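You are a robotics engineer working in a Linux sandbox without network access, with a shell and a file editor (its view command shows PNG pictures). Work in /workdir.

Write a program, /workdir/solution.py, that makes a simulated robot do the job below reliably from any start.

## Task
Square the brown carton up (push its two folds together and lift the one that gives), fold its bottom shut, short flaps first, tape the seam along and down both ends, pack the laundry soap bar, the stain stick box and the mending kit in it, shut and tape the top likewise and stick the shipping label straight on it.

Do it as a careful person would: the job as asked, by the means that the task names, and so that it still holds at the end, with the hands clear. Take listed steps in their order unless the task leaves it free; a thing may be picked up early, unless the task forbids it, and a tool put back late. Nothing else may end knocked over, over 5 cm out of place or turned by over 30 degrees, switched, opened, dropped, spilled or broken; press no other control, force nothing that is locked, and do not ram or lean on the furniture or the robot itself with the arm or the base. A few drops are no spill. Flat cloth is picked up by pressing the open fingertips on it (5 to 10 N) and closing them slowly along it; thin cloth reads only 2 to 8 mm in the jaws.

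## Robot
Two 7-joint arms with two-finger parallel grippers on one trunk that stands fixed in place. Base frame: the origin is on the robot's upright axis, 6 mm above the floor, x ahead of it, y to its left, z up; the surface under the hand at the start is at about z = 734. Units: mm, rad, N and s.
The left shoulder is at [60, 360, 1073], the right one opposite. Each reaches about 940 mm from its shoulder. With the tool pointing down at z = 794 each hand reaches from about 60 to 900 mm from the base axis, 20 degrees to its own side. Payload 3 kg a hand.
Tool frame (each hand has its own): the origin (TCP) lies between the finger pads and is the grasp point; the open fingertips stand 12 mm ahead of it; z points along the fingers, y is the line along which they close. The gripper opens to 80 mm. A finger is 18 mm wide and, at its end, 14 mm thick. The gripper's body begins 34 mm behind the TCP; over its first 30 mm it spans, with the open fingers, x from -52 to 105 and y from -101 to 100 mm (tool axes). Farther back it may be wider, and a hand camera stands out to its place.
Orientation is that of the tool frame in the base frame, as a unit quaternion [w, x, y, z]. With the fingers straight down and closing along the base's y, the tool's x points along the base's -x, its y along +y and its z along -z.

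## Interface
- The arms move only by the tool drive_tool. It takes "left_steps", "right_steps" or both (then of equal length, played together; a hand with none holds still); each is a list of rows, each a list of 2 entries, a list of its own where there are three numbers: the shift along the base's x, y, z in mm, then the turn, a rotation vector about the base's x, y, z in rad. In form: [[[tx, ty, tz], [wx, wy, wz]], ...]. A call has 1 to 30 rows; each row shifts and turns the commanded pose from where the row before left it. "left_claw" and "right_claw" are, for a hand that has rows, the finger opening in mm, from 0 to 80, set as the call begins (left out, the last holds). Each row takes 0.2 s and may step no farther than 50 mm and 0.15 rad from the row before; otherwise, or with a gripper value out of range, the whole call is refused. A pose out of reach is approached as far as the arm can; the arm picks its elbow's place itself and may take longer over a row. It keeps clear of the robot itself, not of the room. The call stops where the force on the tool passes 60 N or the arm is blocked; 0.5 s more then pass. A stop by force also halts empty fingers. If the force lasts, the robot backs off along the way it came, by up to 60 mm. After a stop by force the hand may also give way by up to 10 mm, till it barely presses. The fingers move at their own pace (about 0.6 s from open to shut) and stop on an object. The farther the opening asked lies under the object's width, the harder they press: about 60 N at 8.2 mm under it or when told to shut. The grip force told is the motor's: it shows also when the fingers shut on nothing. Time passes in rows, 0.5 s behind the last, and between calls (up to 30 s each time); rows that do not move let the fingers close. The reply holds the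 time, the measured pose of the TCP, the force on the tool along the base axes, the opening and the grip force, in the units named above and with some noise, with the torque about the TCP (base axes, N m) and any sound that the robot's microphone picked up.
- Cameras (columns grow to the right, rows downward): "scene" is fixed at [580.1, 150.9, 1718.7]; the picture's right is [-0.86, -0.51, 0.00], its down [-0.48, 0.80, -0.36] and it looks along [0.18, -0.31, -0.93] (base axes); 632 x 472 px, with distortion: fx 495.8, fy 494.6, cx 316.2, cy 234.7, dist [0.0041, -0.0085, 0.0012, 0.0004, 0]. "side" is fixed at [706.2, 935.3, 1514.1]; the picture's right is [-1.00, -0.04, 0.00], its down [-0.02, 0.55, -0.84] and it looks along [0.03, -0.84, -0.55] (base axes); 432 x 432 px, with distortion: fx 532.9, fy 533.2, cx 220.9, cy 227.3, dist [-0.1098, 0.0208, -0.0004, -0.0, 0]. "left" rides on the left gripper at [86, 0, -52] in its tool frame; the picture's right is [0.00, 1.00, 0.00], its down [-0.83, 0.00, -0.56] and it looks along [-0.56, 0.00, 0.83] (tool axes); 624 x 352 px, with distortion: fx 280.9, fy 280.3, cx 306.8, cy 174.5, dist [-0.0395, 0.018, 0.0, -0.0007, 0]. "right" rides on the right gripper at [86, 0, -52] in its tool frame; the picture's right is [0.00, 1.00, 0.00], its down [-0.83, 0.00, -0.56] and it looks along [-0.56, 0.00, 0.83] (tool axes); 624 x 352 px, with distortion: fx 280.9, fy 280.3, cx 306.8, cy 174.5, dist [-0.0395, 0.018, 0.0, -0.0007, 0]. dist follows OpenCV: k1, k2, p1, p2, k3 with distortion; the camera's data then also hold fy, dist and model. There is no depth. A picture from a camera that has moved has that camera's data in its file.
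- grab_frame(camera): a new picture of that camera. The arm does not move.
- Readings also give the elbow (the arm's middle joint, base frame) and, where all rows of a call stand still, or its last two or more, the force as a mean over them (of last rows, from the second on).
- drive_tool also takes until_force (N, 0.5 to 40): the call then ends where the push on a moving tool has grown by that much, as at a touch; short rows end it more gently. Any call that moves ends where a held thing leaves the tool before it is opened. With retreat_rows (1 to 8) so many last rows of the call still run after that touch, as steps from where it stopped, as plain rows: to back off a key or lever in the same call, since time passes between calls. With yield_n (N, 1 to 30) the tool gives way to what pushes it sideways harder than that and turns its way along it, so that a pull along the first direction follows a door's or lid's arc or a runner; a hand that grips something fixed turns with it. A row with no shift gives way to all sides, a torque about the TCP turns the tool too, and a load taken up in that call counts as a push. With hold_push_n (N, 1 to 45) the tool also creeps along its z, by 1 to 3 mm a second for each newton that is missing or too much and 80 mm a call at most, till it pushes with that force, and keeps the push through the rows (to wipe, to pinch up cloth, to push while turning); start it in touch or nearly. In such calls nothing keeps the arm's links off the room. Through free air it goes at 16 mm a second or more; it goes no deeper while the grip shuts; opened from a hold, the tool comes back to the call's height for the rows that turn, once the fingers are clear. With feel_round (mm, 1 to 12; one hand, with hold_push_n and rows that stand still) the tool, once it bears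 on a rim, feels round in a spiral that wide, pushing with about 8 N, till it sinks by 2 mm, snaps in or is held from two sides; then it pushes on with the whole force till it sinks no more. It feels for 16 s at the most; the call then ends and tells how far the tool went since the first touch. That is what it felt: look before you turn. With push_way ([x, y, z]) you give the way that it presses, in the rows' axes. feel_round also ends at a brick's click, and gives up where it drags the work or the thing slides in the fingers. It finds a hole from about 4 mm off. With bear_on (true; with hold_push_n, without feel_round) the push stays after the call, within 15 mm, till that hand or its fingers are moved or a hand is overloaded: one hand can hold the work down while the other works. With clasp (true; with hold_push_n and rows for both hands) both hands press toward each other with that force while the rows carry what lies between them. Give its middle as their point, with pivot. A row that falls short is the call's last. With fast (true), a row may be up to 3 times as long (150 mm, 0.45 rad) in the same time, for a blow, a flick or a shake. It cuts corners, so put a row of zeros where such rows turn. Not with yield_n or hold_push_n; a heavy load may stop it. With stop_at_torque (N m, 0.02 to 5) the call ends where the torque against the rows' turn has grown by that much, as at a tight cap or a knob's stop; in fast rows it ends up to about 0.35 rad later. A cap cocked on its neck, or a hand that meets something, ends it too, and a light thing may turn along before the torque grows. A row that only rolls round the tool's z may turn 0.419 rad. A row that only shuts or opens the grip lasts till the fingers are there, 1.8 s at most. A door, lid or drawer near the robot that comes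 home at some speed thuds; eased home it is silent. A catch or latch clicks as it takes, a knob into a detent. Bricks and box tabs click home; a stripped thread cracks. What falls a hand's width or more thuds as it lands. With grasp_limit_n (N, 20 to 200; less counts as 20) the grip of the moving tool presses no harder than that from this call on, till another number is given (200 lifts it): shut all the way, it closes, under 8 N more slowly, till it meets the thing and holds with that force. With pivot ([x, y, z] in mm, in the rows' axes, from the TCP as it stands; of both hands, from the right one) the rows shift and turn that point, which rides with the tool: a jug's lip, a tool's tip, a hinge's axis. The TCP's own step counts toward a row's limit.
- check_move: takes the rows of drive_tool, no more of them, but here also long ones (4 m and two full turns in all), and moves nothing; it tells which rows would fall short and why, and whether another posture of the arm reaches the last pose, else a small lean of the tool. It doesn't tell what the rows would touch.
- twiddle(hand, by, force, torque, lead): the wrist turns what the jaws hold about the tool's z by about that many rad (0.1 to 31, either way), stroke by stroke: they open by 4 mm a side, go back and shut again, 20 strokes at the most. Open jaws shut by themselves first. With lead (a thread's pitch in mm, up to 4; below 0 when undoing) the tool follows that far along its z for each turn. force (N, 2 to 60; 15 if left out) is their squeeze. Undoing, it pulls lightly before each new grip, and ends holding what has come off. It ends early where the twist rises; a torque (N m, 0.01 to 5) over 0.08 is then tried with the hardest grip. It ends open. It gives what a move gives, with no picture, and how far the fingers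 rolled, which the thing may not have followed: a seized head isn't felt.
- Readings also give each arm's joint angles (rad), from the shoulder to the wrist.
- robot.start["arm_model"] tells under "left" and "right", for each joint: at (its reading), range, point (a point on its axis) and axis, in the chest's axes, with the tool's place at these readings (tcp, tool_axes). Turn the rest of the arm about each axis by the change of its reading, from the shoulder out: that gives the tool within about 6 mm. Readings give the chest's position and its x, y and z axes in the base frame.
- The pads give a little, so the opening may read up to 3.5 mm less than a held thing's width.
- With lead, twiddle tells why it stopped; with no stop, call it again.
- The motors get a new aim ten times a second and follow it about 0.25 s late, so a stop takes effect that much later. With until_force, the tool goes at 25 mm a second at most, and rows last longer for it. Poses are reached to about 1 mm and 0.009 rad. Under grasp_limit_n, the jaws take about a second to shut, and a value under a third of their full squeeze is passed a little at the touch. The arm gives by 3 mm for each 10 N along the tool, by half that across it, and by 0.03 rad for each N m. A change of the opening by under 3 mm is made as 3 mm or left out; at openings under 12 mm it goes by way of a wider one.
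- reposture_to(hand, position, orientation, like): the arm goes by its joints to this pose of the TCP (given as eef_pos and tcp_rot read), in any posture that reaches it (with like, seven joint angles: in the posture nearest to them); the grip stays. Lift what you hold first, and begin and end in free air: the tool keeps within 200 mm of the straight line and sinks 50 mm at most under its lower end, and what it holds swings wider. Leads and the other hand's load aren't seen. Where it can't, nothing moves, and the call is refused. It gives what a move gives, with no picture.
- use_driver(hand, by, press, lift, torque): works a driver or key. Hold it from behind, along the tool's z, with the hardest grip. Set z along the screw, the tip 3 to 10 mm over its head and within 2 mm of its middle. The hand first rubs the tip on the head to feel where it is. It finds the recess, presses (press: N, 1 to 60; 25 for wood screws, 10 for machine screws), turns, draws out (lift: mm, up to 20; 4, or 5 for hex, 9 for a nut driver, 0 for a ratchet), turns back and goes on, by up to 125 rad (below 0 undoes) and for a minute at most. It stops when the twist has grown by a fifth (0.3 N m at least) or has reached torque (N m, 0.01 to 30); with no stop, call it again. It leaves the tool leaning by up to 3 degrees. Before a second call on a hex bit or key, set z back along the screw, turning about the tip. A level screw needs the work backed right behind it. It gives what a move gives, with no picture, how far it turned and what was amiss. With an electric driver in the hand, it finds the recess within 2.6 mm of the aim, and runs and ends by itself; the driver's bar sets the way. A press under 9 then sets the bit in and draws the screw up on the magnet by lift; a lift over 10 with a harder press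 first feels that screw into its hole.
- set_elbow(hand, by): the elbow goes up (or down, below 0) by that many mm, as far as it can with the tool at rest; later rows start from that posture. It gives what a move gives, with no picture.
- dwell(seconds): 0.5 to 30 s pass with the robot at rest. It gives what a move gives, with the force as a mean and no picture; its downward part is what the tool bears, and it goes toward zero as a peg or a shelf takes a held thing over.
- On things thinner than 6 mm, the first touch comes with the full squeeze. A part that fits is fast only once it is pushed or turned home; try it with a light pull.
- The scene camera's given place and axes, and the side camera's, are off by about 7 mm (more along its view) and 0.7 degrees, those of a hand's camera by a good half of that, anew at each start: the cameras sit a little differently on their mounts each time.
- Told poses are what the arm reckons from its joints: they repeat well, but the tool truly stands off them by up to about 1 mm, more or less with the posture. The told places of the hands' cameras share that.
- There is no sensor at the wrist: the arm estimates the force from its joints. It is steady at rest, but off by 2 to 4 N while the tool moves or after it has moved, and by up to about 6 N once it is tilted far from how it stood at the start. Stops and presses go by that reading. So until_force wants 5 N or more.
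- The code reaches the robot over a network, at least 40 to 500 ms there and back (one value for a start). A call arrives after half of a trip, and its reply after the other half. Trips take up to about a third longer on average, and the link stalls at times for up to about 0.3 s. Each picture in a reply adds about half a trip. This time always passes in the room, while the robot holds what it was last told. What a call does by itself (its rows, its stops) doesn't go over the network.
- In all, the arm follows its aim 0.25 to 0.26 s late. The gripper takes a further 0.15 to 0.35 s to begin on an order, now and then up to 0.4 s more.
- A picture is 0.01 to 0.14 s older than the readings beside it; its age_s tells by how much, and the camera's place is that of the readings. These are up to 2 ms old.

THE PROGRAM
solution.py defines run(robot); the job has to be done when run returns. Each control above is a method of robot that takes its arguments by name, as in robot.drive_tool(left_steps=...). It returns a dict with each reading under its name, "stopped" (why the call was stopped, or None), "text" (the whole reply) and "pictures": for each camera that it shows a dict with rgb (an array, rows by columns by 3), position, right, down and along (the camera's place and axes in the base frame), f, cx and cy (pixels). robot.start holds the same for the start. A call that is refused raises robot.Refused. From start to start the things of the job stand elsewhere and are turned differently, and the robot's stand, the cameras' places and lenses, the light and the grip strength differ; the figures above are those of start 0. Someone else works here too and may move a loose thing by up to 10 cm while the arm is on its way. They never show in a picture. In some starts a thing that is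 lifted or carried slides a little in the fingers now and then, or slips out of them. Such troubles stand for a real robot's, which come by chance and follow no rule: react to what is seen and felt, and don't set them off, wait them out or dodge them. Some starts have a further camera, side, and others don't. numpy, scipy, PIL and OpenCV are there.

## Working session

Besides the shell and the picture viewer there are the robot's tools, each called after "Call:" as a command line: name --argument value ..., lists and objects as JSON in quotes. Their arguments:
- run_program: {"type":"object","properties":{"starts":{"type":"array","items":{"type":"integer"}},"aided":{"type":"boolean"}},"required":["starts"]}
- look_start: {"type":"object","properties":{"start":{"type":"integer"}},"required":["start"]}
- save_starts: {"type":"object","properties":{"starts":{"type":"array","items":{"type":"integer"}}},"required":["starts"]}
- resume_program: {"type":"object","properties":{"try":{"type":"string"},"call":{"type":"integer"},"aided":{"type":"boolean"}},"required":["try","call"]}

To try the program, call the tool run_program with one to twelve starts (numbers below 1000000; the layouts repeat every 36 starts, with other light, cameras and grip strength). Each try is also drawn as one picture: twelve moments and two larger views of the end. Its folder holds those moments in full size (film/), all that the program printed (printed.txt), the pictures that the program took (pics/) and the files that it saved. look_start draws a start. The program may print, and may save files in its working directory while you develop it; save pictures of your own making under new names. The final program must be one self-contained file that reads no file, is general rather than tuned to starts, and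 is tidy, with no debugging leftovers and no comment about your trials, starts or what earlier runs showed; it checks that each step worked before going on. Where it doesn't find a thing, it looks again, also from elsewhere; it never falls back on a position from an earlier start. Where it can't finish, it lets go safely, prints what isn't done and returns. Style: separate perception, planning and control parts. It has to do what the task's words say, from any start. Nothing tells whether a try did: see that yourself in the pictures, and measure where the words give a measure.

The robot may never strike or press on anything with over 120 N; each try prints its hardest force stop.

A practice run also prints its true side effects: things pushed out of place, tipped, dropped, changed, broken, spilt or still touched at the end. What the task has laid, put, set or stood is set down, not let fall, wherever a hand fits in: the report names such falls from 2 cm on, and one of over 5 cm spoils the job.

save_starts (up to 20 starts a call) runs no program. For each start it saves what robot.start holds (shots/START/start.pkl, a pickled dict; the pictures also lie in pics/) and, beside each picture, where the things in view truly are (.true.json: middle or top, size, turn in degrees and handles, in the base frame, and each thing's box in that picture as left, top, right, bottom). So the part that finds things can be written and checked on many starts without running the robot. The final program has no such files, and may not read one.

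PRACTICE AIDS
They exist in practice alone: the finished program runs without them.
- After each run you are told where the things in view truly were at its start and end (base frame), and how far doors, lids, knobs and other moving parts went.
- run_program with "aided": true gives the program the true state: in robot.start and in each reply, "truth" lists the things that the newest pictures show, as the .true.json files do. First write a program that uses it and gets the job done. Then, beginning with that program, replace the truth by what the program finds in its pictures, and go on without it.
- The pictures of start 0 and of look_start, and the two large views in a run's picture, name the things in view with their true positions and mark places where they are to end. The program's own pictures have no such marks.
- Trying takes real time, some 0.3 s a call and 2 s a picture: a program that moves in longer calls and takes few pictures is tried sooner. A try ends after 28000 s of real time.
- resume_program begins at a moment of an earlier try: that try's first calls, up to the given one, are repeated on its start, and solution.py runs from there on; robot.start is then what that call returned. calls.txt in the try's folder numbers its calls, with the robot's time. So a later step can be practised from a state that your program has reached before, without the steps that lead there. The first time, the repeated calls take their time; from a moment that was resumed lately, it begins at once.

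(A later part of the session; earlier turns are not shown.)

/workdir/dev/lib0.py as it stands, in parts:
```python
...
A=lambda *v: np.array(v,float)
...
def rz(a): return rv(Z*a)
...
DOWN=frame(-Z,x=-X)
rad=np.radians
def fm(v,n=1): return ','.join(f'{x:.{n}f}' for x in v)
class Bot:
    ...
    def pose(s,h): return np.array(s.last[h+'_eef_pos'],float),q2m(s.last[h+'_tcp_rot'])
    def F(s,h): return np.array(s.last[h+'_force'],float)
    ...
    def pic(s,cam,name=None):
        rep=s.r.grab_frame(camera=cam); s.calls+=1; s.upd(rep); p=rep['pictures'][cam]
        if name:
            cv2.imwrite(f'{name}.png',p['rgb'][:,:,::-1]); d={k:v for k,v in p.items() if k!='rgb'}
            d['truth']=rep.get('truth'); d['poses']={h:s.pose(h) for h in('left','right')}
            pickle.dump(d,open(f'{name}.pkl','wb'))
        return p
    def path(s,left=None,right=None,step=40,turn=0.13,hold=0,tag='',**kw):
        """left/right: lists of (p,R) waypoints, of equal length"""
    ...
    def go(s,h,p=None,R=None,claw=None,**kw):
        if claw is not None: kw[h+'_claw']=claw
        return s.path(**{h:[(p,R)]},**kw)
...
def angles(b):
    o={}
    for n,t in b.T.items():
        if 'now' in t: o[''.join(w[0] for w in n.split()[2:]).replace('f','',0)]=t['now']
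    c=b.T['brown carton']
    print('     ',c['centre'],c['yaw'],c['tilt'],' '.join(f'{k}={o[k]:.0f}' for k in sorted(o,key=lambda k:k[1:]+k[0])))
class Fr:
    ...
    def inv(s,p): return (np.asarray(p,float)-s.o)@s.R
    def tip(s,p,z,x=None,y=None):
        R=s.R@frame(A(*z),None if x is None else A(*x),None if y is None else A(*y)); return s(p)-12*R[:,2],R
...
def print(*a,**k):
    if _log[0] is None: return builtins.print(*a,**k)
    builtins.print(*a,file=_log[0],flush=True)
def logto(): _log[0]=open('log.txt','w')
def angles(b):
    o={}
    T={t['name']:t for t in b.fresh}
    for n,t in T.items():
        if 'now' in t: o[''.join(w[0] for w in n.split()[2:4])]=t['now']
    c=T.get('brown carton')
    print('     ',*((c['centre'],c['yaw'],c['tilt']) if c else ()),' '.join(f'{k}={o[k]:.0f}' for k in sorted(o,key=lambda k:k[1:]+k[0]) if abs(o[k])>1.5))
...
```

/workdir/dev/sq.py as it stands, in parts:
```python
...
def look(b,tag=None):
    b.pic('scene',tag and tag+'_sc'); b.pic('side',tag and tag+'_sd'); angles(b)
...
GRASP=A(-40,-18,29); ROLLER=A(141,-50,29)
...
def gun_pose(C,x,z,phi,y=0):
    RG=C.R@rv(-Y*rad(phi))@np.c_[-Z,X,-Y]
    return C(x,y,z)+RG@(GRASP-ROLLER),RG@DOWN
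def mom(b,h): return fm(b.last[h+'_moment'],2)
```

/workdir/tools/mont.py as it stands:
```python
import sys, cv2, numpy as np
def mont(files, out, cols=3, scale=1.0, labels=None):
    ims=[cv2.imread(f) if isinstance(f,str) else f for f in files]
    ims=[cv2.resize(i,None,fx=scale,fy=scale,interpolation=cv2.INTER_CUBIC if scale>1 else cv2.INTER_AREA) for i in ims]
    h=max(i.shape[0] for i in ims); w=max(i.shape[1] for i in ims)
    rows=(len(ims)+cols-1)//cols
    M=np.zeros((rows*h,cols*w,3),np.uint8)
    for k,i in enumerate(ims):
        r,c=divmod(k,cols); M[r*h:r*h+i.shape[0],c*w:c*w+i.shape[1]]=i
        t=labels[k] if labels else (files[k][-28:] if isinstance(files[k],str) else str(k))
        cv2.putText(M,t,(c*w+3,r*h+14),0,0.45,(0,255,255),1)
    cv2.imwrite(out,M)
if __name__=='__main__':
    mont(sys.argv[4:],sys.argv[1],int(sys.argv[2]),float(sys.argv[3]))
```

View /workdir/v/a.png

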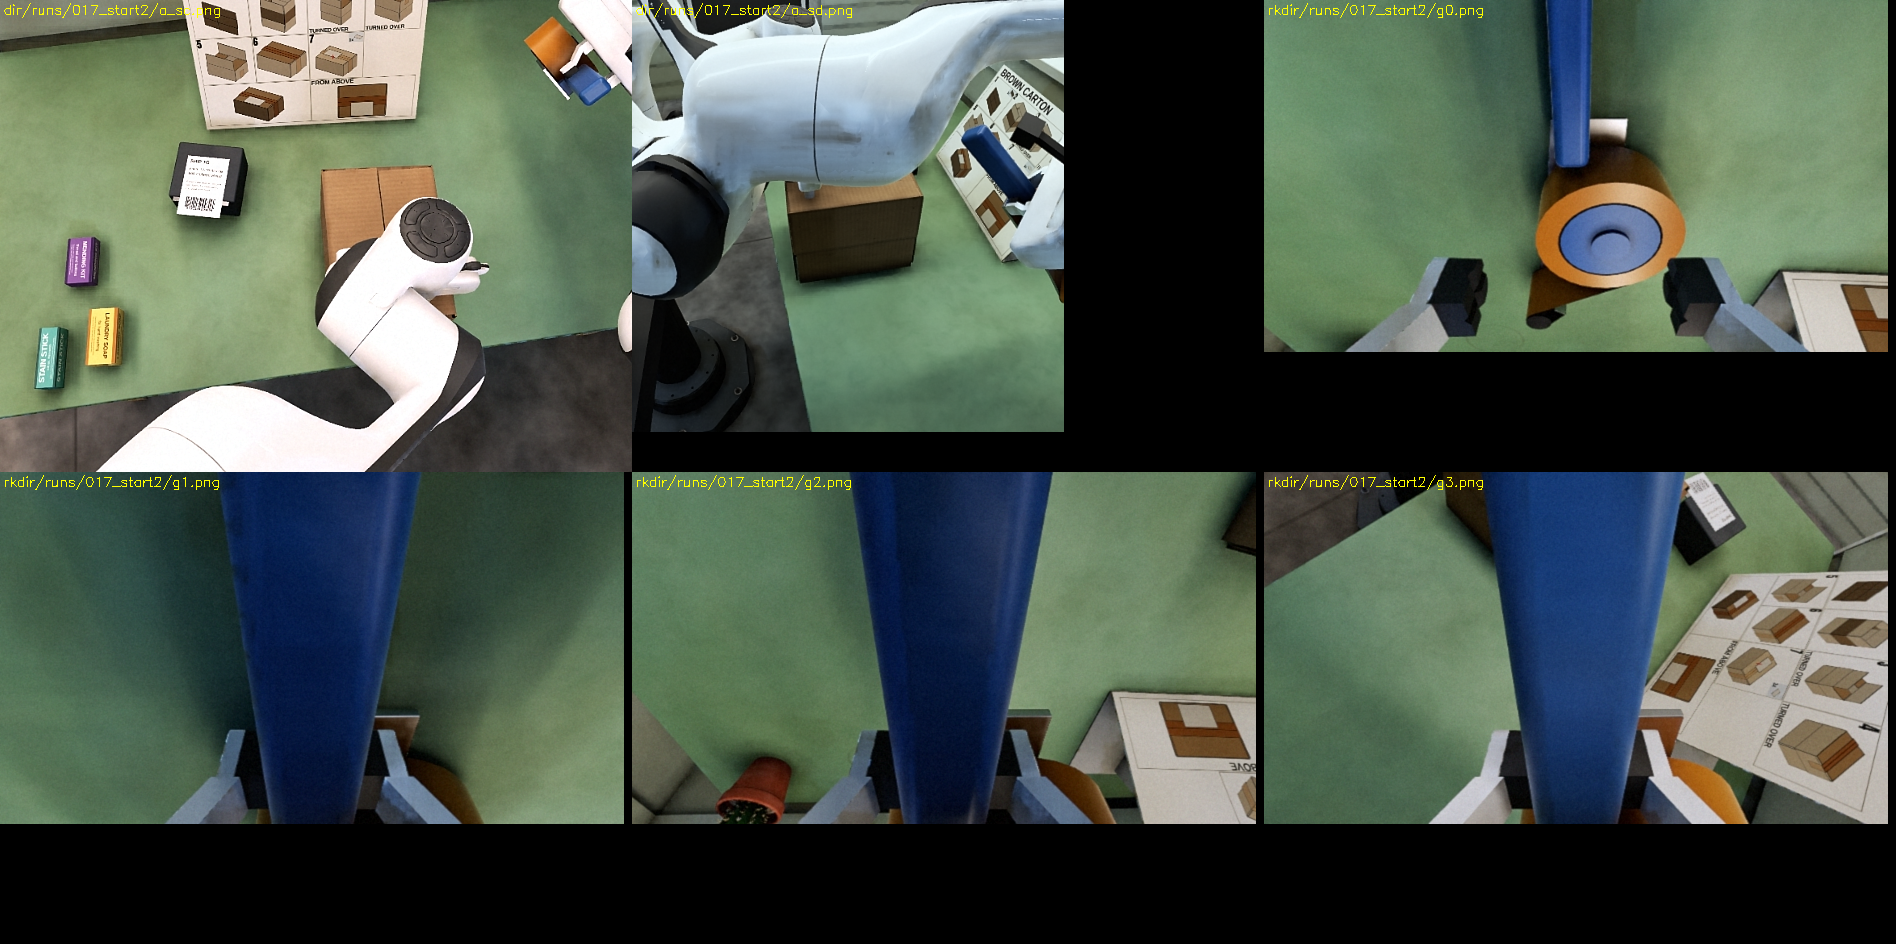

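```bash
cd /workdir && cat > dev/e5.py <<'EOF'
def run(robot):
    logto(); b=Bot(robot); b.q=True; C=Fr(A(569,-147.5,733),rz(.004))
    b.path(right=[(A(650,-450,1100),rz(-np.pi/2)@DOWN),gun_pose(C,100,230,0,-200),gun_pose(C,160,230,0)],hold=3); print(mom(b,'right')); b.q=False
    S=lambda z: C.tip((-85,0,z),(0,0,-1),x=(-1,0,0))
    b.cmd['left']=S(184); b.go('left',*S(178),hold=2)
    def g(*L,**kw):
        b.path(right=[gun_pose(C,*p) for p in L],hold=3,tag=str(L[-1]),**kw)
        p,R=b.pose('right'); print('    roller',fm(C.inv(p+R@DOWN@(ROLLER-GRASP))),'M',mom(b,'right'),'Fl',fm(b.F('left')),end=''); angles(b)
    g((145,0+132,0))
    for x in (138,134,130,126): g((x,132,0),step=2)
    look(b,'a')
    for z in (140,150,165,180,189): g((128,z,0),step=4)
    look(b,'b')
    g((128,193,10),(124,196,20),step=2)
    g((115,196,25),step=4)
    for x in (100,80): g((x,196,25),step=4)
    look(b,'c')
EOF
./mk dev/sq.py dev/e5.py
```

```text
(no output)
```

Call:
resume_program --try "runs/017_start2" --call 115 --aided true

```text
start 2: the program ran to its end; ended at 383 s after 24 calls; force stops 0; side effects: pc kit broken; parcel back bottom is still touched; parcel front bottom is still touched; pc gun is still touched; picture: runs/018_start2/film.png
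truly, at the start (base frame, mm): brown carton middle [602.0, -132.0, 735.0], turned -84.0 degrees; laundry soap bar middle [576.0, 73.0, 750.0], turned 175.0 degrees; brown carton inside top [557.0, -137.0, 821.0], turned -84.0 degrees; stain stick box middle [439.0, 116.0, 751.0], turned -74.0 degrees; mending kit middle [608.0, 188.0, 747.0], turned -167.0 degrees; shipping label middle [728.0, 148.0, 808.0], turned -100.0 degrees; brown carton back wall middle [618.0, -301.0, 744.0], turned to 178.0 degrees (shut 90.0, open 0.0); brown carton back top flap middle [712.0, -292.0, 744.0], turned to 0.0 degrees (shut 90.0, open 0.0); brown carton right wall middle [622.0, -336.0, 738.0], turned to 2.0 degrees (shut 90.0, open 0.0); brown carton back bottom flap middle [525.0, -310.0, 744.0], turned to 0.0 degrees (shut 90.0, open 0.0); brown carton right top flap middle [711.0, -327.0, 738.0], turned to -0.0 degrees (shut 90.0, open 0.0); brown carton right bottom flap middle [532.0, -345.0, 738.0], turned to -0.0 degrees (shut 90.0, open 0.0); brown carton left wall middle [598.0, -97.0, 741.0], turned to 2.0 degrees (shut 90.0, open 0.0); brown carton front top flap middle [695.0, -123.0, 735.0], turned to 0.0 degrees (shut 90.0, open 0.0); brown carton left top flap middle [688.0, -88.0, 741.0], turned to 0.0 degrees (shut 90.0, open 0.0); brown carton front bottom flap middle [508.0, -141.0, 735.0], turned to 0.0 degrees (shut 90.0, open 0.0)
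truly, at the end (base frame, mm): brown carton middle [571.0, -62.0, 869.0], turned -180.0 degrees; laundry soap bar middle [480.0, 331.0, 750.0], turned 180.0 degrees; brown carton inside top [571.0, -148.0, 914.0], turned -180.0 degrees; stain stick box middle [451.0, 420.0, 751.0], turned 0.0 degrees; mending kit middle [621.0, 380.0, 747.0], turned -180.0 degrees; shipping label middle [728.0, 148.0, 808.0], turned -100.0 degrees; brown carton right bottom flap middle [490.0, -150.0, 913.0], turned to 93.6 degrees (shut 90.0, open 0.0); blue tape gun middle [641.0, -148.0, 1082.0], turned 0.0 degrees; brown carton right wall middle [447.0, -149.0, 869.0], turned to 88.1 degrees (shut 90.0, open 0.0); brown carton back bottom flap middle [566.0, -192.0, 920.0], turned to 90.4 degrees (shut 90.0, open 0.0); brown carton front bottom flap middle [571.0, -105.0, 920.0], turned to 90.4 degrees (shut 90.0, open 0.0); brown carton back wall middle [566.0, -235.0, 869.0], turned to 91.9 degrees (shut 90.0, open 0.0); brown carton right top flap middle [447.0, -149.0, 779.0], turned to 0.0 degrees (shut 90.0, open 0.0); brown carton left bottom flap middle [648.0, -147.0, 912.0], turned to 95.2 degrees (shut 90.0, open 0.0); brown carton back top flap middle [566.0, -234.0, 775.0], turned to 1.3 degrees (shut 90.0, open 0.0); brown carton front top flap middle [571.0, -61.0, 775.0], turned to -0.3 degrees (shut 90.0, open 0.0)
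truly, parts that move: brown carton back wall turns from 90 (shut) to 0 (open) degrees: 178 at the start, 91.9 to 178 on the way, 91.9 at the end; brown carton back top flap turns from 90 (shut) to 0 (open) degrees: 0 at the start, 0 to 1.3 on the way, 1.3 at the end; brown carton right wall turns from 90 (shut) to 0 (open) degrees: 2 at the start, 2 to 88.1 on the way, 88.1 at the end; brown carton back bottom flap turns from 90 (shut) to 0 (open) degrees: 0 at the start, 0 to 90.4 on the way, 90.4 at the end; brown carton right top flap turns from 90 (shut) to 0 (open) degrees: -0 at the start, -0 to -0 on the way, 0 at the end; brown carton right bottom flap turns from 90 (shut) to 0 (open) degrees: -0 at the start, -0 to 93.7 on the way, 93.6 at the end; brown carton left wall turns from 90 (shut) to 0 (open) degrees: 2 at the start, 2 to 88.1 on the way, 88.1 at the end; brown carton front top flap turns from 90 (shut) to 0 (open) degrees: 0 at the start, -0.3 to 0.7 on the way, -0.3 at the end
```

```bash
cd /workdir && L=$(./last) && cat $L/log.txt && python3 tools/mont.py v/a.png 3 1 $L/[abc]_sc.png $L/[abc]_sd.png; tail -1 $L/calls.txt
```

```text
[2]  t=348.7 |r 761,-147,1144 e -0.1,-0.7,0.4 F 0.5,1.4,-2.7 g22 q 0.3,0.6,-0.4,1.5,1.8,1.7,1.1 
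-0.39,0.05,0.52
[3]  t=349.9 |l 485,-150,933 e 1.4,-2.1,10.4 F -2.7,-0.2,20.3 g80 
[4] (145, 132, 0) t=351.6 |r 746,-148,1046 e -0.3,-0.9,-0.2 F -0.4,1.5,-2.5 g22 
    roller 144.7,-0.9,131.8 M -0.49,0.16,0.30 Fl -2.7,-1.2,19.9
      [571.0, -62.0, 869.0] -180.0 90 bb=90 fb=90 lb=95 rb=94 bw=92 rw=88
[5] (138, 132, 0) t=353.6 |r 739,-147,1046 e -0.1,-0.5,0.4 F 1.0,0.7,-2.5 g22 
    roller 137.9,-0.5,132.4 M -0.37,0.21,0.63 Fl -2.6,-1.0,20.1
      [571.0, -62.0, 869.0] -180.0 90 bb=90 fb=90 lb=95 rb=94 bw=92 rw=88
[6] (134, 132, 0) t=355.2 |r 736,-148,1046 e 1.5,-0.7,0.4 F 3.7,1.8,-3.1 g22 
    roller 137.3,-1.0,132.1 M -0.41,-0.12,0.56 Fl -2.8,-1.1,20.2
      [571.0, -62.0, 869.0] -180.0 90 bb=90 fb=90 lb=95 rb=94 bw=92 rw=88
[7] (130, 132, 0) t=356.9 |r 733,-148,1047 e 1.7,-1.4,0.7 F 5.8,2.6,-3.8 g22 
    roller 137.1,-1.4,131.8 M -0.25,-0.64,0.47 Fl -2.8,-1.1,20.3
      [571.0, -62.0, 869.0] -180.0 90 bb=90 fb=90 lb=95 rb=94 bw=92 rw=88
[8] (126, 132, 0) t=358.5 |r 730,-149,1047 e 2.7,-1.7,0.8 F 7.9,2.0,-3.0 g22 
    roller 136.7,-1.6,131.6 M -0.32,-1.10,0.29 Fl -3.6,-1.0,20.4
      [571.0, -62.0, 869.0] -180.0 90 bb=90 fb=90 lb=95 rb=94 bw=92 rw=88
      [571.0, -62.0, 869.0] -180.0 90 bb=90 fb=90 lb=95 rb=94 bw=92 lw=88 rw=88
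   NOTE ['heard: rip']
[11] (128, 140, 0) t=360.6 |r 731,-149,1055 e 2.3,-1.7,1.0 F 5.4,2.2,-3.1 g22 
    roller 136.5,-2.4,140.0 M -0.56,-0.79,0.46 Fl -3.5,-0.7,20.4
      [571.0, -62.0, 869.0] -180.0 90 bb=90 fb=90 lb=95 rb=94 bw=92 lw=88 rw=88
   NOTE ['heard: rip']
[12] (128, 150, 0) t=362.3 |r 731,-148,1065 e 2.1,-1.4,0.8 F 6.1,0.9,-2.5 g22 
    roller 136.3,-1.7,149.8 M -0.56,-0.73,0.22 Fl -3.6,-0.7,20.4
      [571.0, -62.0, 869.0] -180.0 90 bb=90 fb=90 lb=95 rb=94 bw=92 lw=88 rw=88
[13] (128, 165, 0) t=364.3 |r 731,-149,1080 e 1.9,-1.8,1.0 F 5.6,2.6,-3.2 g22 
    roller 136.2,-2.0,165.0 M -0.42,-0.77,0.40 Fl -3.5,-0.8,20.4
      [571.0, -62.0, 869.0] -180.0 90 bb=90 fb=90 lb=95 rb=94 bw=92 rw=88
   NOTE ['heard: rip']
[14] (128, 180, 0) t=366.3 |r 731,-148,1095 e 2.3,-1.5,0.6 F 5.4,0.1,-5.0 g22 
    roller 136.5,-2.2,179.6 M -0.49,-0.90,0.36 Fl -3.5,-0.6,20.5
      [571.0, -62.0, 869.0] -180.0 90 bb=90 fb=90 lb=95 rb=94 bw=92 rw=88
   NOTE ['heard: rip']
[15] (128, 189, 0) t=368.0 |r 731,-149,1104 e 2.1,-1.7,1.5 F 4.5,0.1,-2.9 g22 
    roller 134.8,-1.7,189.7 M -0.26,-0.54,0.36 Fl -3.4,-1.1,20.2
      [571.0, -62.0, 869.0] -180.0 90 bb=90 fb=90 lb=95 rb=94 bw=92 rw=88
      [571.0, -62.0, 869.0] -180.0 90 bb=90 fb=90 lb=95 rb=94 bw=92 rw=88
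[19] (124, 196, 20) t=376.9 |r 661,-148,1112 e 0.2,-0.9,1.7 F 5.4,2.4,-0.2 g22 
    roller 127.7,-0.6,198.3 M -0.42,-0.36,0.51 Fl -3.3,-1.1,20.3
      [571.0, -62.0, 869.0] -180.0 90 bb=90 fb=90 lb=95 rb=94 bw=92 rw=88
[20] (115, 196, 25) t=379.5 |r 637,-148,1111 e 0.3,-0.3,4.2 F 1.1,2.8,7.9 g22 
    roller 119.3,0.5,201.4 M -0.49,-0.44,0.38 Fl -2.8,-1.3,19.9
      [571.0, -62.0, 869.0] -180.0 90 bb=90 fb=90 lb=95 rb=94 bw=92 rw=88
[21] (100, 196, 25) t=381.5 |r 622,-148,1111 e 0.1,-0.2,4.6 F 2.5,1.0,7.6 g22 
    roller 103.6,-0.4,201.6 M -0.68,-0.30,0.75 Fl -2.5,-1.3,19.9
      [571.0, -62.0, 869.0] -180.0 90 bb=90 fb=90 lb=95 rb=94 bw=92 rw=88
   NOTE ['heard: rip']
[22] (80, 196, 25) t=383.0 |r 608,-147,1111 e 6.0,-0.0,4.3 F 3.4,1.7,8.7 g22 
    roller 89.8,-0.2,201.4 M -0.62,-0.44,0.68 Fl -2.9,-1.3,20.1
      [571.0, -62.0, 869.0] -180.0 90 bb=90 fb=90 lb=95 rb=94 bw=92 rw=88
      [571.0, -62.0, 869.0] -180.0 90 bb=90 fb=90 lb=95 rb=94 bw=92 rw=88
139 383.2 s grab_frame
```

View /workdir/v/a.png

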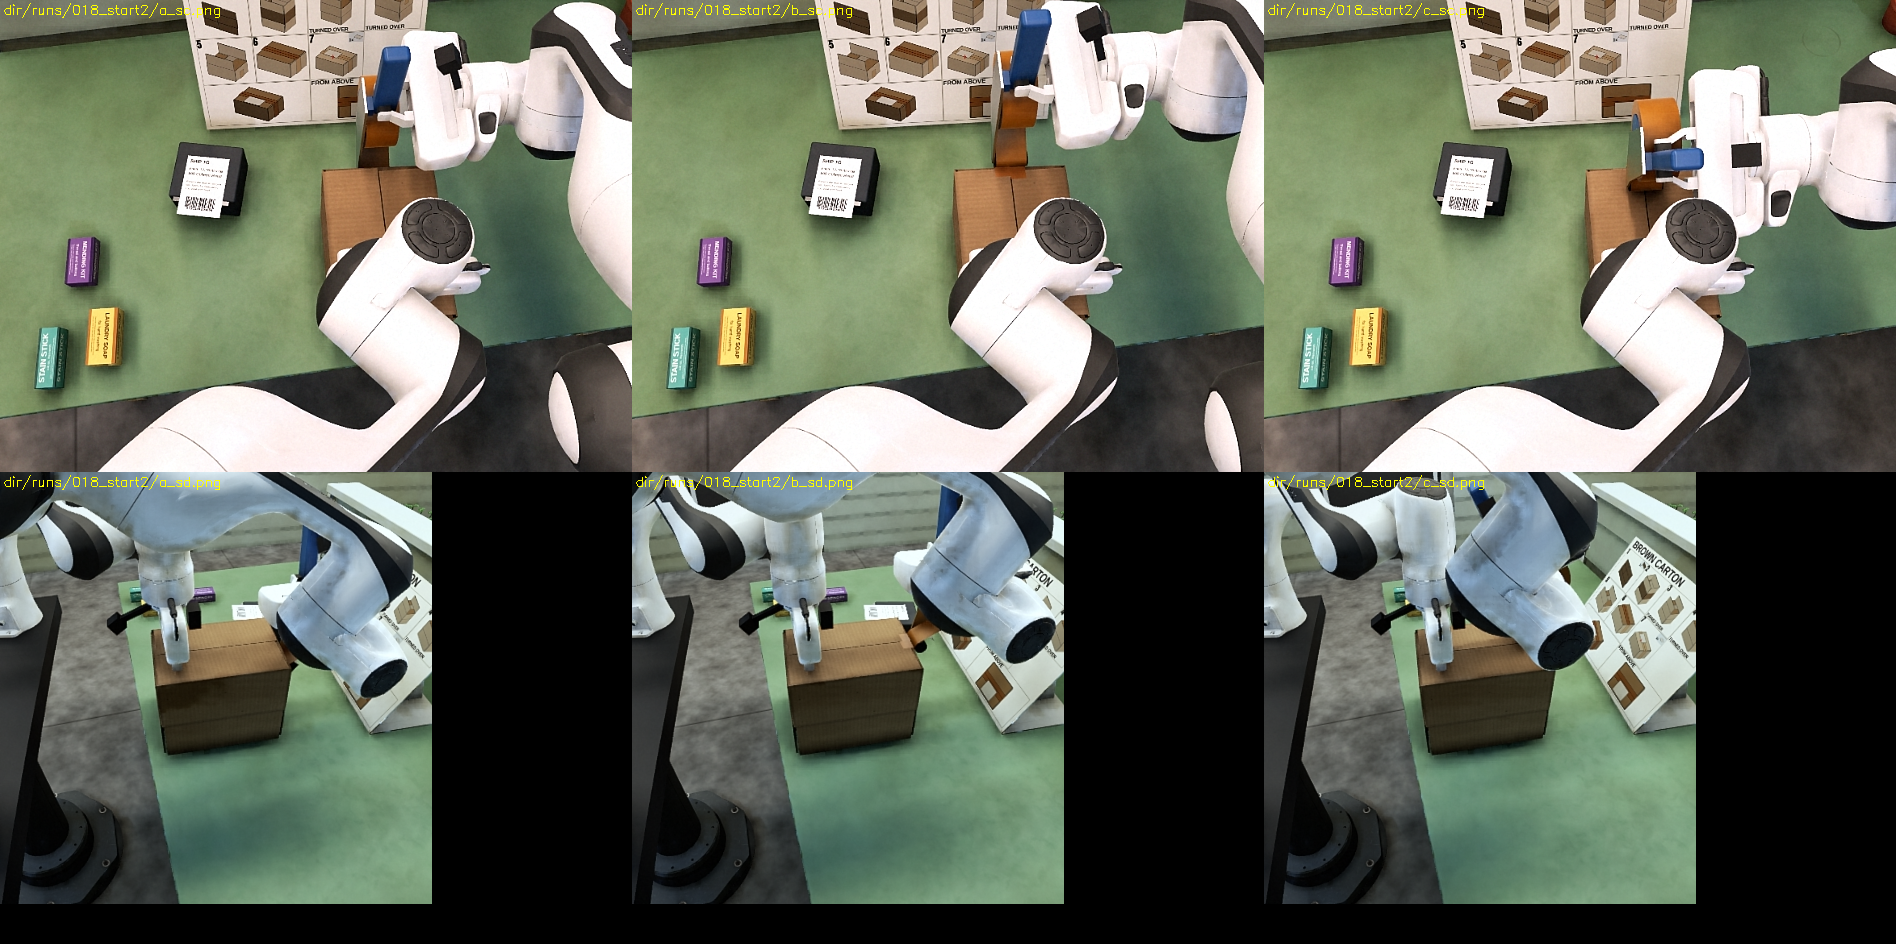

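```bash
cd /workdir && cat > tools/crop.py <<'EOF'
import sys,cv2; sys.path.insert(0,'/workdir/tools')
from mont import mont
# crop.py cols scale w h file:x,y ...
cols,s,w,h=int(sys.argv[1]),float(sys.argv[2]),int(sys.argv[3]),int(sys.argv[4]); ims=[]
for a in sys.argv[5:]:
    f,c=a.split(':'); x,y=map(int,c.split(',')); ims.append(cv2.getRectSubPix(cv2.imread(f),(w,h),(x,y)))
mont(ims,'/workdir/v/a.png',cols,s,[a[-20:] for a in sys.argv[5:]])
EOF
L=$(./last); python3 tools/crop.py 3 4 110 100 $L/b_sc.png:380,155 $L/b_sd.png:280,170 $L/c_sc.png:380,170
```

```text
(no output)
```

View /workdir/v/a.png

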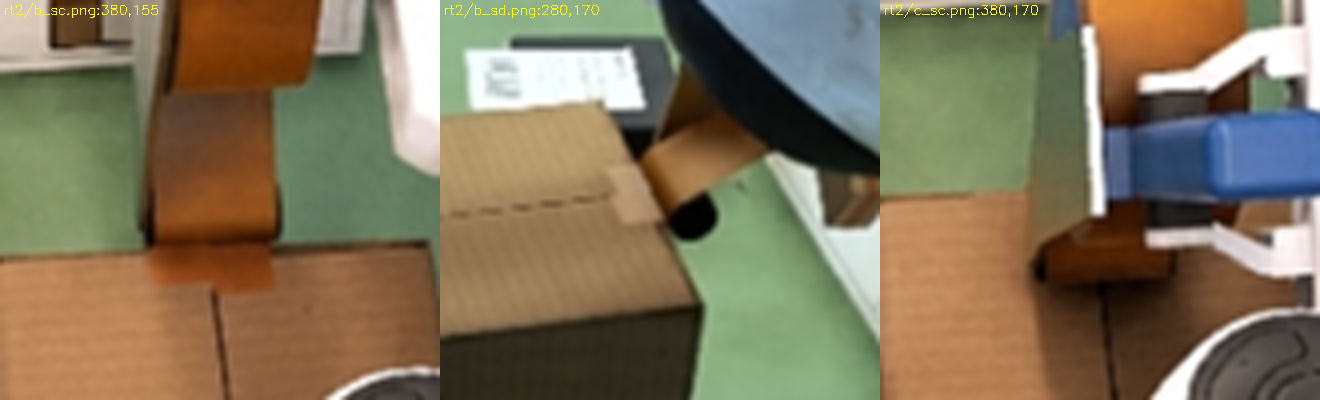

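```bash
cd /workdir && cat > dev/e6.py <<'EOF'
def run(robot):
    logto(); b=Bot(robot); C=Fr(A(569,-147.5,733),rz(.004))
    S=lambda z: C.tip((-85,0,z),(0,0,-1),x=(-1,0,0))
    def side(x,y,z,t=35): t=rad(t); return C.tip((x,y,z+9*np.sin(t)),(0,-np.sin(t),-np.cos(t)),x=(0,1,0))
    b.cmd['left']=S(178); b.cmd['right']=gun_pose(C,86,196,25)
    def g(*L,**kw):
        b.path(right=[gun_pose(C,*p) for p in L],hold=3,tag=str(L[-1]),**kw)
        p,R=b.pose('right'); print('    roller',fm(C.inv(p+R@DOWN@(ROLLER-GRASP))),'M',mom(b,'right'),'Fl',fm(b.F('left')),end=''); angles(b)
    b.go('left',*S(215),step=10); angles(b)
    b.path(left=[(C(-85,120,240),S(0)[1]),side(0,90,220),side(0,62,200)],left_claw=60)
    b.go('left',*side(0,62,178),step=4); angles(b); b.pic('left','l0')
    g((60,196,25),step=6)
    g((-20,196,40),step=10); b.pic('left','l1')
    g((-115,196,60),step=10); look(b,'a')
    g((-124,195,62),(-129,189,65),step=3)
    g((-129,160,70),step=4)
    g((-129,130,70),step=4); look(b,'b')
    for a in (60,55,50,45,40,35): g((-131,130,a),step=4)
    look(b,'c')
EOF
./mk dev/sq.py dev/e6.py
```

```text
(no output)
```

Call:
resume_program --try "runs/018_start2" --call 139 --aided true

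```text
start 2: the program ran to its end; ended at 419 s after 26 calls; force stops 0; side effects: pc kit broken; parcel front bottom is still touched; pc gun is still touched; picture: runs/019_start2/film.png
truly, at the start (base frame, mm): brown carton middle [602.0, -132.0, 735.0], turned -84.0 degrees; laundry soap bar middle [576.0, 73.0, 750.0], turned 175.0 degrees; brown carton inside top [557.0, -137.0, 821.0], turned -84.0 degrees; stain stick box middle [439.0, 116.0, 751.0], turned -74.0 degrees; mending kit middle [608.0, 188.0, 747.0], turned -167.0 degrees; shipping label middle [728.0, 148.0, 808.0], turned -100.0 degrees; brown carton back wall middle [618.0, -301.0, 744.0], turned to 178.0 degrees (shut 90.0, open 0.0); brown carton back top flap middle [712.0, -292.0, 744.0], turned to 0.0 degrees (shut 90.0, open 0.0); brown carton right wall middle [622.0, -336.0, 738.0], turned to 2.0 degrees (shut 90.0, open 0.0); brown carton back bottom flap middle [525.0, -310.0, 744.0], turned to 0.0 degrees (shut 90.0, open 0.0); brown carton right top flap middle [711.0, -327.0, 738.0], turned to -0.0 degrees (shut 90.0, open 0.0); brown carton right bottom flap middle [532.0, -345.0, 738.0], turned to -0.0 degrees (shut 90.0, open 0.0); brown carton left wall middle [598.0, -97.0, 741.0], turned to 2.0 degrees (shut 90.0, open 0.0); brown carton front top flap middle [695.0, -123.0, 735.0], turned to 0.0 degrees (shut 90.0, open 0.0); brown carton left top flap middle [688.0, -88.0, 741.0], turned to 0.0 degrees (shut 90.0, open 0.0); brown carton front bottom flap middle [508.0, -141.0, 735.0], turned to 0.0 degrees (shut 90.0, open 0.0)
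truly, at the end (base frame, mm): brown carton middle [571.0, -60.0, 869.0], turned -180.0 degrees; brown carton inside top [572.0, -147.0, 914.0], turned -180.0 degrees; stain stick box middle [451.0, 420.0, 751.0], turned 0.0 degrees; mending kit middle [621.0, 380.0, 747.0], turned -180.0 degrees; shipping label middle [728.0, 148.0, 808.0], turned -100.0 degrees; brown carton front bottom flap middle [571.0, -103.0, 920.0], turned to 90.4 degrees (shut 90.0, open 0.0); blue tape gun middle [406.0, -148.0, 1037.0], turned 3.0 degrees; brown carton left bottom flap middle [648.0, -145.0, 912.0], turned to 95.2 degrees (shut 90.0, open 0.0); brown carton right bottom flap middle [490.0, -149.0, 913.0], turned to 94.2 degrees (shut 90.0, open 0.0); brown carton back bottom flap middle [566.0, -191.0, 920.0], turned to 90.5 degrees (shut 90.0, open 0.0); brown carton left wall middle [691.0, -147.0, 869.0], turned to 88.1 degrees (shut 90.0, open 0.0); brown carton right wall middle [447.0, -148.0, 869.0], turned to 88.1 degrees (shut 90.0, open 0.0); brown carton front top flap middle [571.0, -61.0, 775.0], turned to 0.7 degrees (shut 90.0, open 0.0); brown carton back wall middle [566.0, -234.0, 869.0], turned to 91.9 degrees (shut 90.0, open 0.0); brown carton left top flap middle [691.0, -147.0, 779.0], turned to -0.0 degrees (shut 90.0, open 0.0); brown carton right top flap middle [447.0, -147.0, 779.0], turned to 0.0 degrees (shut 90.0, open 0.0)
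truly, parts that move: brown carton back wall turns from 90 (shut) to 0 (open) degrees: 178 at the start, 91.9 to 178 on the way, 91.9 at the end; brown carton back top flap turns from 90 (shut) to 0 (open) degrees: 0 at the start, 0 to 1.3 on the way, 0.3 at the end; brown carton right wall turns from 90 (shut) to 0 (open) degrees: 2 at the start, 2 to 88.1 on the way, 88.1 at the end; brown carton back bottom flap turns from 90 (shut) to 0 (open) degrees: 0 at the start, 0 to 90.5 on the way, 90.5 at the end; brown carton right top flap turns from 90 (shut) to 0 (open) degrees: -0 at the start, -0 to -0 on the way, 0 at the end; brown carton right bottom flap turns from 90 (shut) to 0 (open) degrees: -0 at the start, -0 to 94.2 on the way, 94.2 at the end; brown carton left wall turns from 90 (shut) to 0 (open) degrees: 2 at the start, 2 to 88.1 on the way, 88.1 at the end; brown carton front top flap turns from 90 (shut) to 0 (open) degrees: 0 at the start, -0.3 to 0.7 on the way, 0.7 at the end
```

```bash
cd /workdir && L=$(./last) && cat $L/log.txt && python3 tools/mont.py v/a.png 3 1 $L/[abc]_sc.png $L/l[01].png $L/c_sd.png; tail -1 $L/calls.txt
```

```text
[1]  t=384.6 |l 485,-148,958 e 0.6,-0.2,-1.5 F -0.7,-1.1,-2.2 g80 
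      [571.0, -60.0, 869.0] -180.0 90 bb=90 fb=90 lb=95 rb=94 bw=92 rw=88
[2]  t=388.8 |l 569,-79,946 e 0.4,-0.3,-2.2 F -1.1,0.6,-1.1 g60 
[3]  t=390.5 |l 569,-80,936 e 0.4,-1.5,10.1 F -6.6,-0.8,23.7 g60 
      [571.0, -61.0, 869.0] -180.0 90 bb=90 fb=90 lb=95 rb=94 bw=92 lw=88 rw=88
   NOTE ['heard: rip']
[5] (60, 196, 25) t=392.8 |r 582,-147,1111 e -0.0,0.1,4.2 F 2.5,2.7,8.8 g22 
    roller 64.2,0.0,201.4 M -0.54,-0.43,0.78 Fl -6.5,-0.8,23.9
      [571.0, -61.0, 869.0] -180.0 90 bb=90 fb=90 lb=95 rb=94 bw=92 lw=88 rw=88
   NOTE ['heard: rip, rip']
[6] (-20, 196, 40) t=396.5 |r 456,-147,1092 e -0.8,0.7,3.3 F 2.9,2.0,3.3 g22 
    roller -17.1,0.7,201.4 M -0.19,-0.34,0.84 Fl -6.6,-0.4,23.9
      [571.0, -61.0, 869.0] -180.0 90 bb=90 fb=90 lb=95 rb=94 bw=92 lw=88 rw=88
   NOTE ['heard: rip, rip, rip']
[8] (-115, 196, 60) t=400.2 |r 317,-148,1051 e 3.4,0.3,3.5 F 0.9,1.9,4.7 g22 
    roller -109.9,0.9,201.5 M -0.65,-0.39,0.50 Fl -6.2,-2.0,23.5
      [571.0, -61.0, 869.0] -180.0 90 bb=90 fb=90 lb=95 rb=94 bw=92 lw=88 rw=88
      [571.0, -61.0, 869.0] -180.0 90 bb=90 fb=90 lb=95 rb=94 bw=92 lw=88 rw=88
   SHORT right [26.7  0.9 21.9] 0.09,-0.50,-0.07,3.03,1.57,1.53,-0.46 right hand would fall short: row 1 (row 1: joint 4 at its end (1 is at the shoulder); short by 33.0 mm and 0.0 rad; another posture of the arm reaches the last pose)
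[12] (-129, 189, 65) t=401.3 |r 316,-148,1049 e 0.0,0.0,0.0 F -0.4,3.1,6.6 g22 
    roller -109.6,1.4,201.1 M -0.65,-0.65,0.45 Fl -6.8,-1.2,23.9
      [571.0, -61.0, 869.0] -180.0 90 bb=90 fb=90 lb=95 rb=94 bw=92 lw=88 rw=88
   SHORT right [33.4  0.6 58.5] 0.06,-0.47,-0.04,3.03,1.57,1.55,-0.52 right hand would fall short: row 1 (row 1: joint 4 at its end (1 is at the shoulder); short by 62.0 mm and 0.0 rad; another posture of the arm reaches the last pose)
[14] (-129, 160, 70) t=402.6 |r 314,-148,1044 e 0.0,0.0,0.0 F -0.1,2.8,9.2 g22 
    roller -107.3,2.5,200.7 M -0.51,-1.22,0.50 Fl -6.6,-1.4,23.7
      [571.0, -61.0, 869.0] -180.0 90 bb=90 fb=90 lb=95 rb=94 bw=92 lw=88 rw=88
   SHORT right [30.2  1.6 73.6] 0.06,-0.41,-0.04,3.03,1.57,1.55,-0.62 right hand would fall short: row 1 (row 1: joint 4 at its end (1 is at the shoulder); short by 60.0 mm and 0.0 rad; another posture of the arm reaches the last pose)
[16] (-129, 130, 70) t=404.2 |r 311,-147,1029 e 0.0,0.0,0.0 F 0.6,2.3,12.0 g23 
    roller -106.6,3.8,191.2 M -0.55,-1.58,0.49 Fl -6.5,-1.1,23.7
      [571.0, -61.0, 869.0] -180.0 90 bb=90 fb=90 lb=95 rb=94 bw=92 lw=88 rw=88
      [571.0, -61.0, 869.0] -180.0 90 bb=90 fb=90 lb=95 rb=94 bw=92 lw=88 rw=88
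   NOTE ['heard: rip']
[19] (-131, 130, 60) t=408.2 |r 299,-148,984 e 2.1,0.2,2.7 F -1.2,2.1,17.7 g30 
    roller -124.3,1.2,138.3 M -0.70,-3.04,0.57 Fl -6.0,-1.7,23.4
      [571.0, -61.0, 869.0] -180.0 90 bb=90 fb=90 lb=95 rb=94 bw=92 lw=88 rw=88
[20] (-131, 130, 55) t=410.4 |r 308,-149,997 e 0.1,-0.1,3.7 F -3.6,3.2,16.8 g31 
    roller -124.7,0.6,140.2 M -0.55,-3.05,0.38 Fl -5.9,-1.0,23.1
      [571.0, -61.0, 869.0] -180.0 90 bb=90 fb=90 lb=95 rb=94 bw=92 lw=88 rw=88
[21] (-131, 130, 50) t=412.6 |r 321,-149,1009 e 0.7,-0.6,5.1 F -2.8,1.9,17.9 g31 
    roller -122.1,0.1,142.4 M -0.39,-3.28,0.33 Fl -5.8,-0.5,23.0
      [571.0, -60.0, 869.0] -180.0 90 bb=90 fb=90 lb=95 rb=94 bw=92 lw=88 rw=88
   NOTE ['heard: rip']
[22] (-131, 130, 45) t=414.7 |r 334,-149,1020 e 1.2,-0.5,6.8 F -3.8,1.6,24.3 g31 
    roller -120.0,-0.2,144.2 M -0.76,-3.70,0.17 Fl -5.8,-0.7,23.1
      [571.0, -60.0, 869.0] -180.0 90 bb=90 fb=90 lb=95 rb=94 bw=92 lw=88 rw=88
[23] (-131, 130, 40) t=416.9 |r 347,-148,1029 e 1.0,0.1,7.2 F -4.5,0.5,26.1 g32 
    roller -116.8,0.2,145.5 M -0.74,-4.14,0.11 Fl -5.6,-0.5,22.9
      [571.0, -60.0, 869.0] -180.0 90 bb=90 fb=90 lb=95 rb=94 bw=92 lw=88 rw=88
   NOTE ['heard: rip']
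[24] (-131, 130, 35) t=419.0 |r 361,-148,1038 e 0.9,-0.2,8.7 F -3.8,2.4,28.6 g32 
    roller -115.6,-0.7,146.2 M -0.66,-4.16,0.17 Fl -5.5,-0.1,22.8
      [571.0, -60.0, 869.0] -180.0 90 bb=90 fb=90 lb=95 rb=94 bw=92 lw=88 rw=88
      [571.0, -60.0, 869.0] -180.0 90 bb=90 fb=90 lb=95 rb=94 bw=92 lw=88 rw=88
165 419.2 s grab_frame
```

View /workdir/v/a.png

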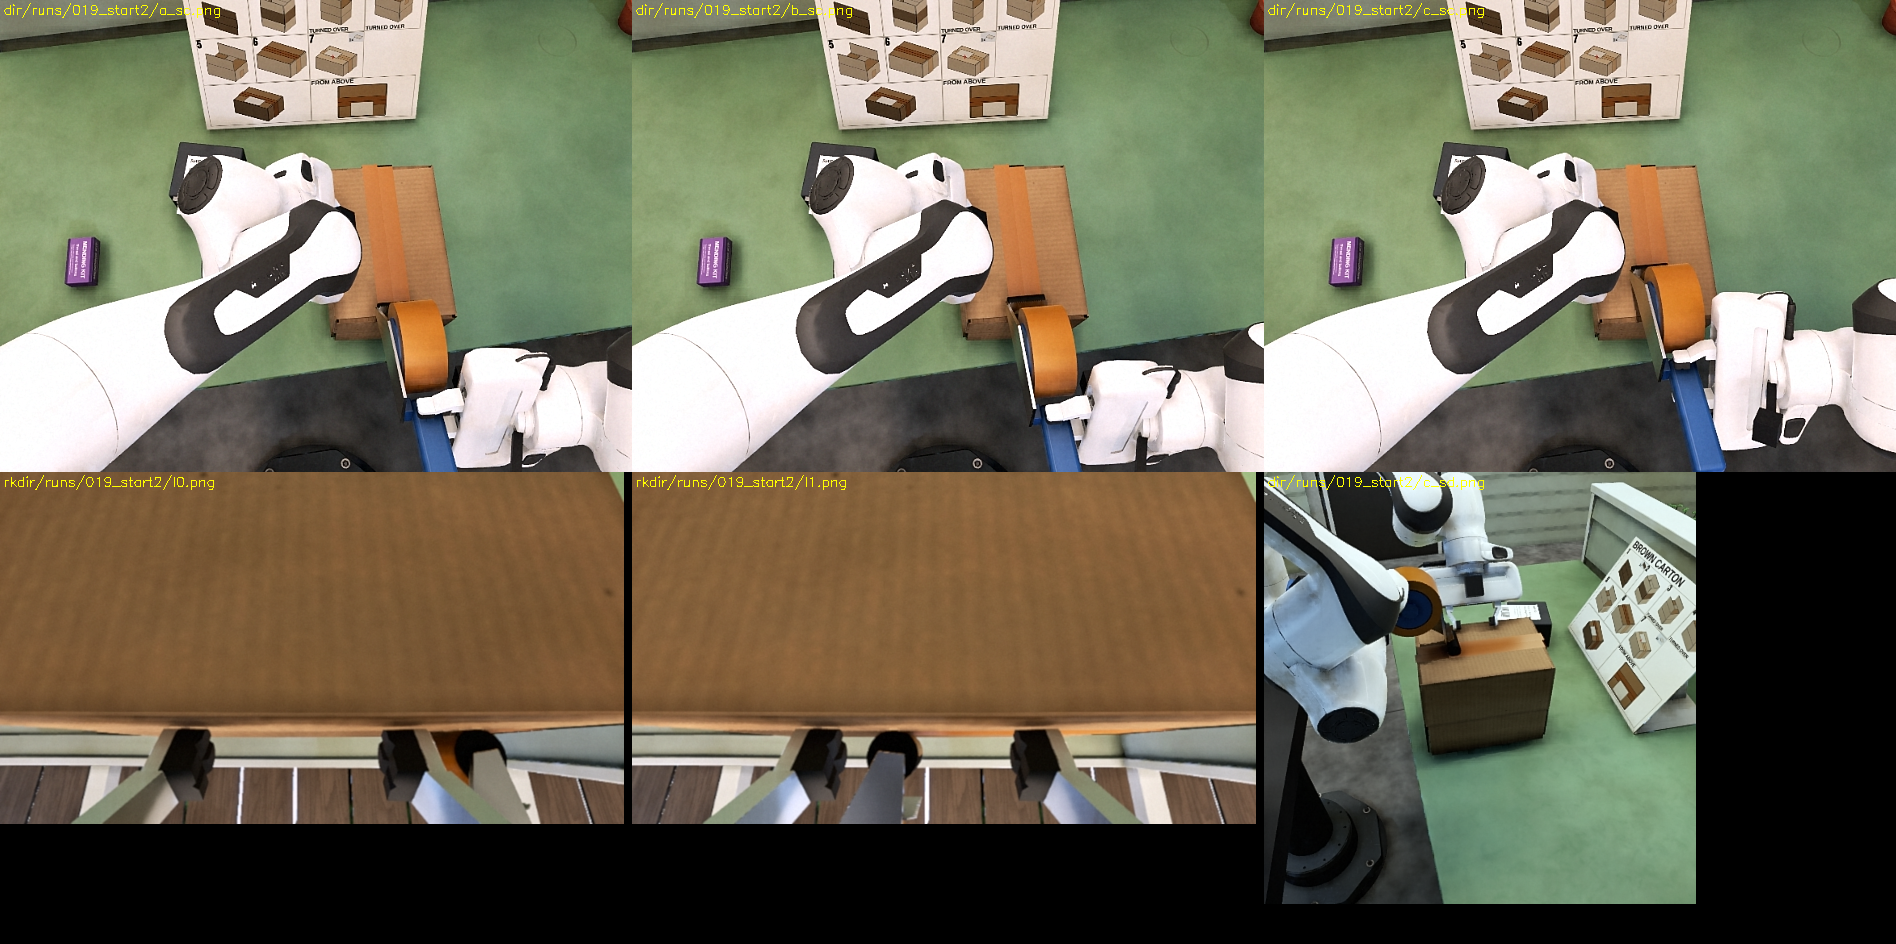

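```bash
cd /workdir && cat > dev/e6.py <<'EOF'
def run(robot):
    logto(); b=Bot(robot); C=Fr(A(569,-147.5,733),rz(.004))
    b.cmd['right']=gun_pose(C,-20,196,40)
    def g(*L,**kw):
        b.path(right=[gun_pose(C,*p) for p in L],hold=3,tag=str(L[-1]),**kw)
        p,R=b.pose('right'); print('    roller',fm(C.inv(p+R@DOWN@(ROLLER-GRASP))),'M',mom(b,'right'),'Fl',fm(b.F('left')))
    g((-120,196,40),step=10)
    g((-127,196,40),(-131,192,42),(-132,186,43),step=3)
    g((-132,170,48),(-132,160,51),step=4)
    g((-132,140,56),(-132,130,58),step=4); look(b,'b')
    for a in (54,50,46,42,38): g((-133,130,a),step=4)
    look(b,'c')
    g((-160,150,38),step=4);g((-160,230,20),step=8);  look(b,'d')
    g((-160,230,20,-200));  look(b,'e')
EOF
./mk dev/sq.py dev/e6.py
```

```text
(no output)
```

Call:
resume_program --try "runs/019_start2" --call 145 --aided true

```text
start 2: the program ran to its end; ended at 429 s after 21 calls; force stops 0; side effects: pc kit broken; parcel front bottom is still touched; pc gun is still touched; picture: runs/020_start2/film.png
truly, at the start (base frame, mm): brown carton middle [602.0, -132.0, 735.0], turned -84.0 degrees; laundry soap bar middle [576.0, 73.0, 750.0], turned 175.0 degrees; brown carton inside top [557.0, -137.0, 821.0], turned -84.0 degrees; stain stick box middle [439.0, 116.0, 751.0], turned -74.0 degrees; mending kit middle [608.0, 188.0, 747.0], turned -167.0 degrees; shipping label middle [728.0, 148.0, 808.0], turned -100.0 degrees; brown carton back wall middle [618.0, -301.0, 744.0], turned to 178.0 degrees (shut 90.0, open 0.0); brown carton back top flap middle [712.0, -292.0, 744.0], turned to 0.0 degrees (shut 90.0, open 0.0); brown carton right wall middle [622.0, -336.0, 738.0], turned to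 2.0 degrees (shut 90.0, open 0.0); brown carton back bottom flap middle [525.0, -310.0, 744.0], turned to 0.0 degrees (shut 90.0, open 0.0); brown carton right top flap middle [711.0, -327.0, 738.0], turned to -0.0 degrees (shut 90.0, open 0.0); brown carton right bottom flap middle [532.0, -345.0, 738.0], turned to -0.0 degrees (shut 90.0, open 0.0); brown carton left wall middle [598.0, -97.0, 741.0], turned to 2.0 degrees (shut 90.0, open 0.0); brown carton front top flap middle [695.0, -123.0, 735.0], turned to 0.0 degrees (shut 90.0, open 0.0); brown carton left top flap middle [688.0, -88.0, 741.0], turned to 0.0 degrees (shut 90.0, open 0.0); brown carton front bottom flap middle [508.0, -141.0, 735.0], turned to 0.0 degrees (shut 90.0, open 0.0)
truly, at the end (base frame, mm): brown carton middle [574.0, -59.0, 869.0], turned -179.0 degrees; brown carton inside top [575.0, -146.0, 914.0], turned -179.0 degrees; mending kit middle [621.0, 380.0, 747.0], turned -180.0 degrees; shipping label middle [728.0, 148.0, 808.0], turned -100.0 degrees; brown carton front bottom flap middle [575.0, -103.0, 920.0], turned to 90.4 degrees (shut 90.0, open 0.0); blue tape gun middle [410.0, -349.0, 1112.0], turned 0.0 degrees; brown carton left bottom flap middle [651.0, -144.0, 912.0], turned to 95.2 degrees (shut 90.0, open 0.0); brown carton right bottom flap middle [494.0, -149.0, 913.0], turned to 93.6 degrees (shut 90.0, open 0.0); brown carton back bottom flap middle [571.0, -190.0, 920.0], turned to 90.3 degrees (shut 90.0, open 0.0); brown carton left wall middle [694.0, -145.0, 869.0], turned to 88.1 degrees (shut 90.0, open 0.0); brown carton right wall middle [451.0, -148.0, 869.0], turned to 88.1 degrees (shut 90.0, open 0.0); brown carton front top flap middle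 [574.0, -60.0, 775.0], turned to 0.9 degrees (shut 90.0, open 0.0); brown carton back wall middle [571.0, -233.0, 869.0], turned to 91.9 degrees (shut 90.0, open 0.0); brown carton left top flap middle [694.0, -145.0, 779.0], turned to -0.0 degrees (shut 90.0, open 0.0); brown carton right top flap middle [451.0, -148.0, 779.0], turned to 0.0 degrees (shut 90.0, open 0.0); brown carton back top flap middle [571.0, -233.0, 775.0], turned to 0.3 degrees (shut 90.0, open 0.0)
truly, parts that move: brown carton back wall turns from 90 (shut) to 0 (open) degrees: 178 at the start, 91.9 to 178 on the way, 91.9 at the end; brown carton back top flap turns from 90 (shut) to 0 (open) degrees: 0 at the start, 0 to 1.3 on the way, 0.3 at the end; brown carton right wall turns from 90 (shut) to 0 (open) degrees: 2 at the start, 2 to 88.1 on the way, 88.1 at the end; brown carton back bottom flap turns from 90 (shut) to 0 (open) degrees: 0 at the start, 0 to 90.4 on the way, 90.3 at the end; brown carton right top flap turns from 90 (shut) to 0 (open) degrees: -0 at the start, -0 to -0 on the way, 0 at the end; brown carton right bottom flap turns from 90 (shut) to 0 (open) degrees: -0 at the start, -0 to 93.6 on the way, 93.6 at the end; brown carton left wall turns from 90 (shut) to 0 (open) degrees: 2 at the start, 2 to 88.1 on the way, 88.1 at the end; brown carton front top flap turns from 90 (shut) to 0 (open) degrees: 0 at the start, -0.3 to 0.9 on the way, 0.9 at the end
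```

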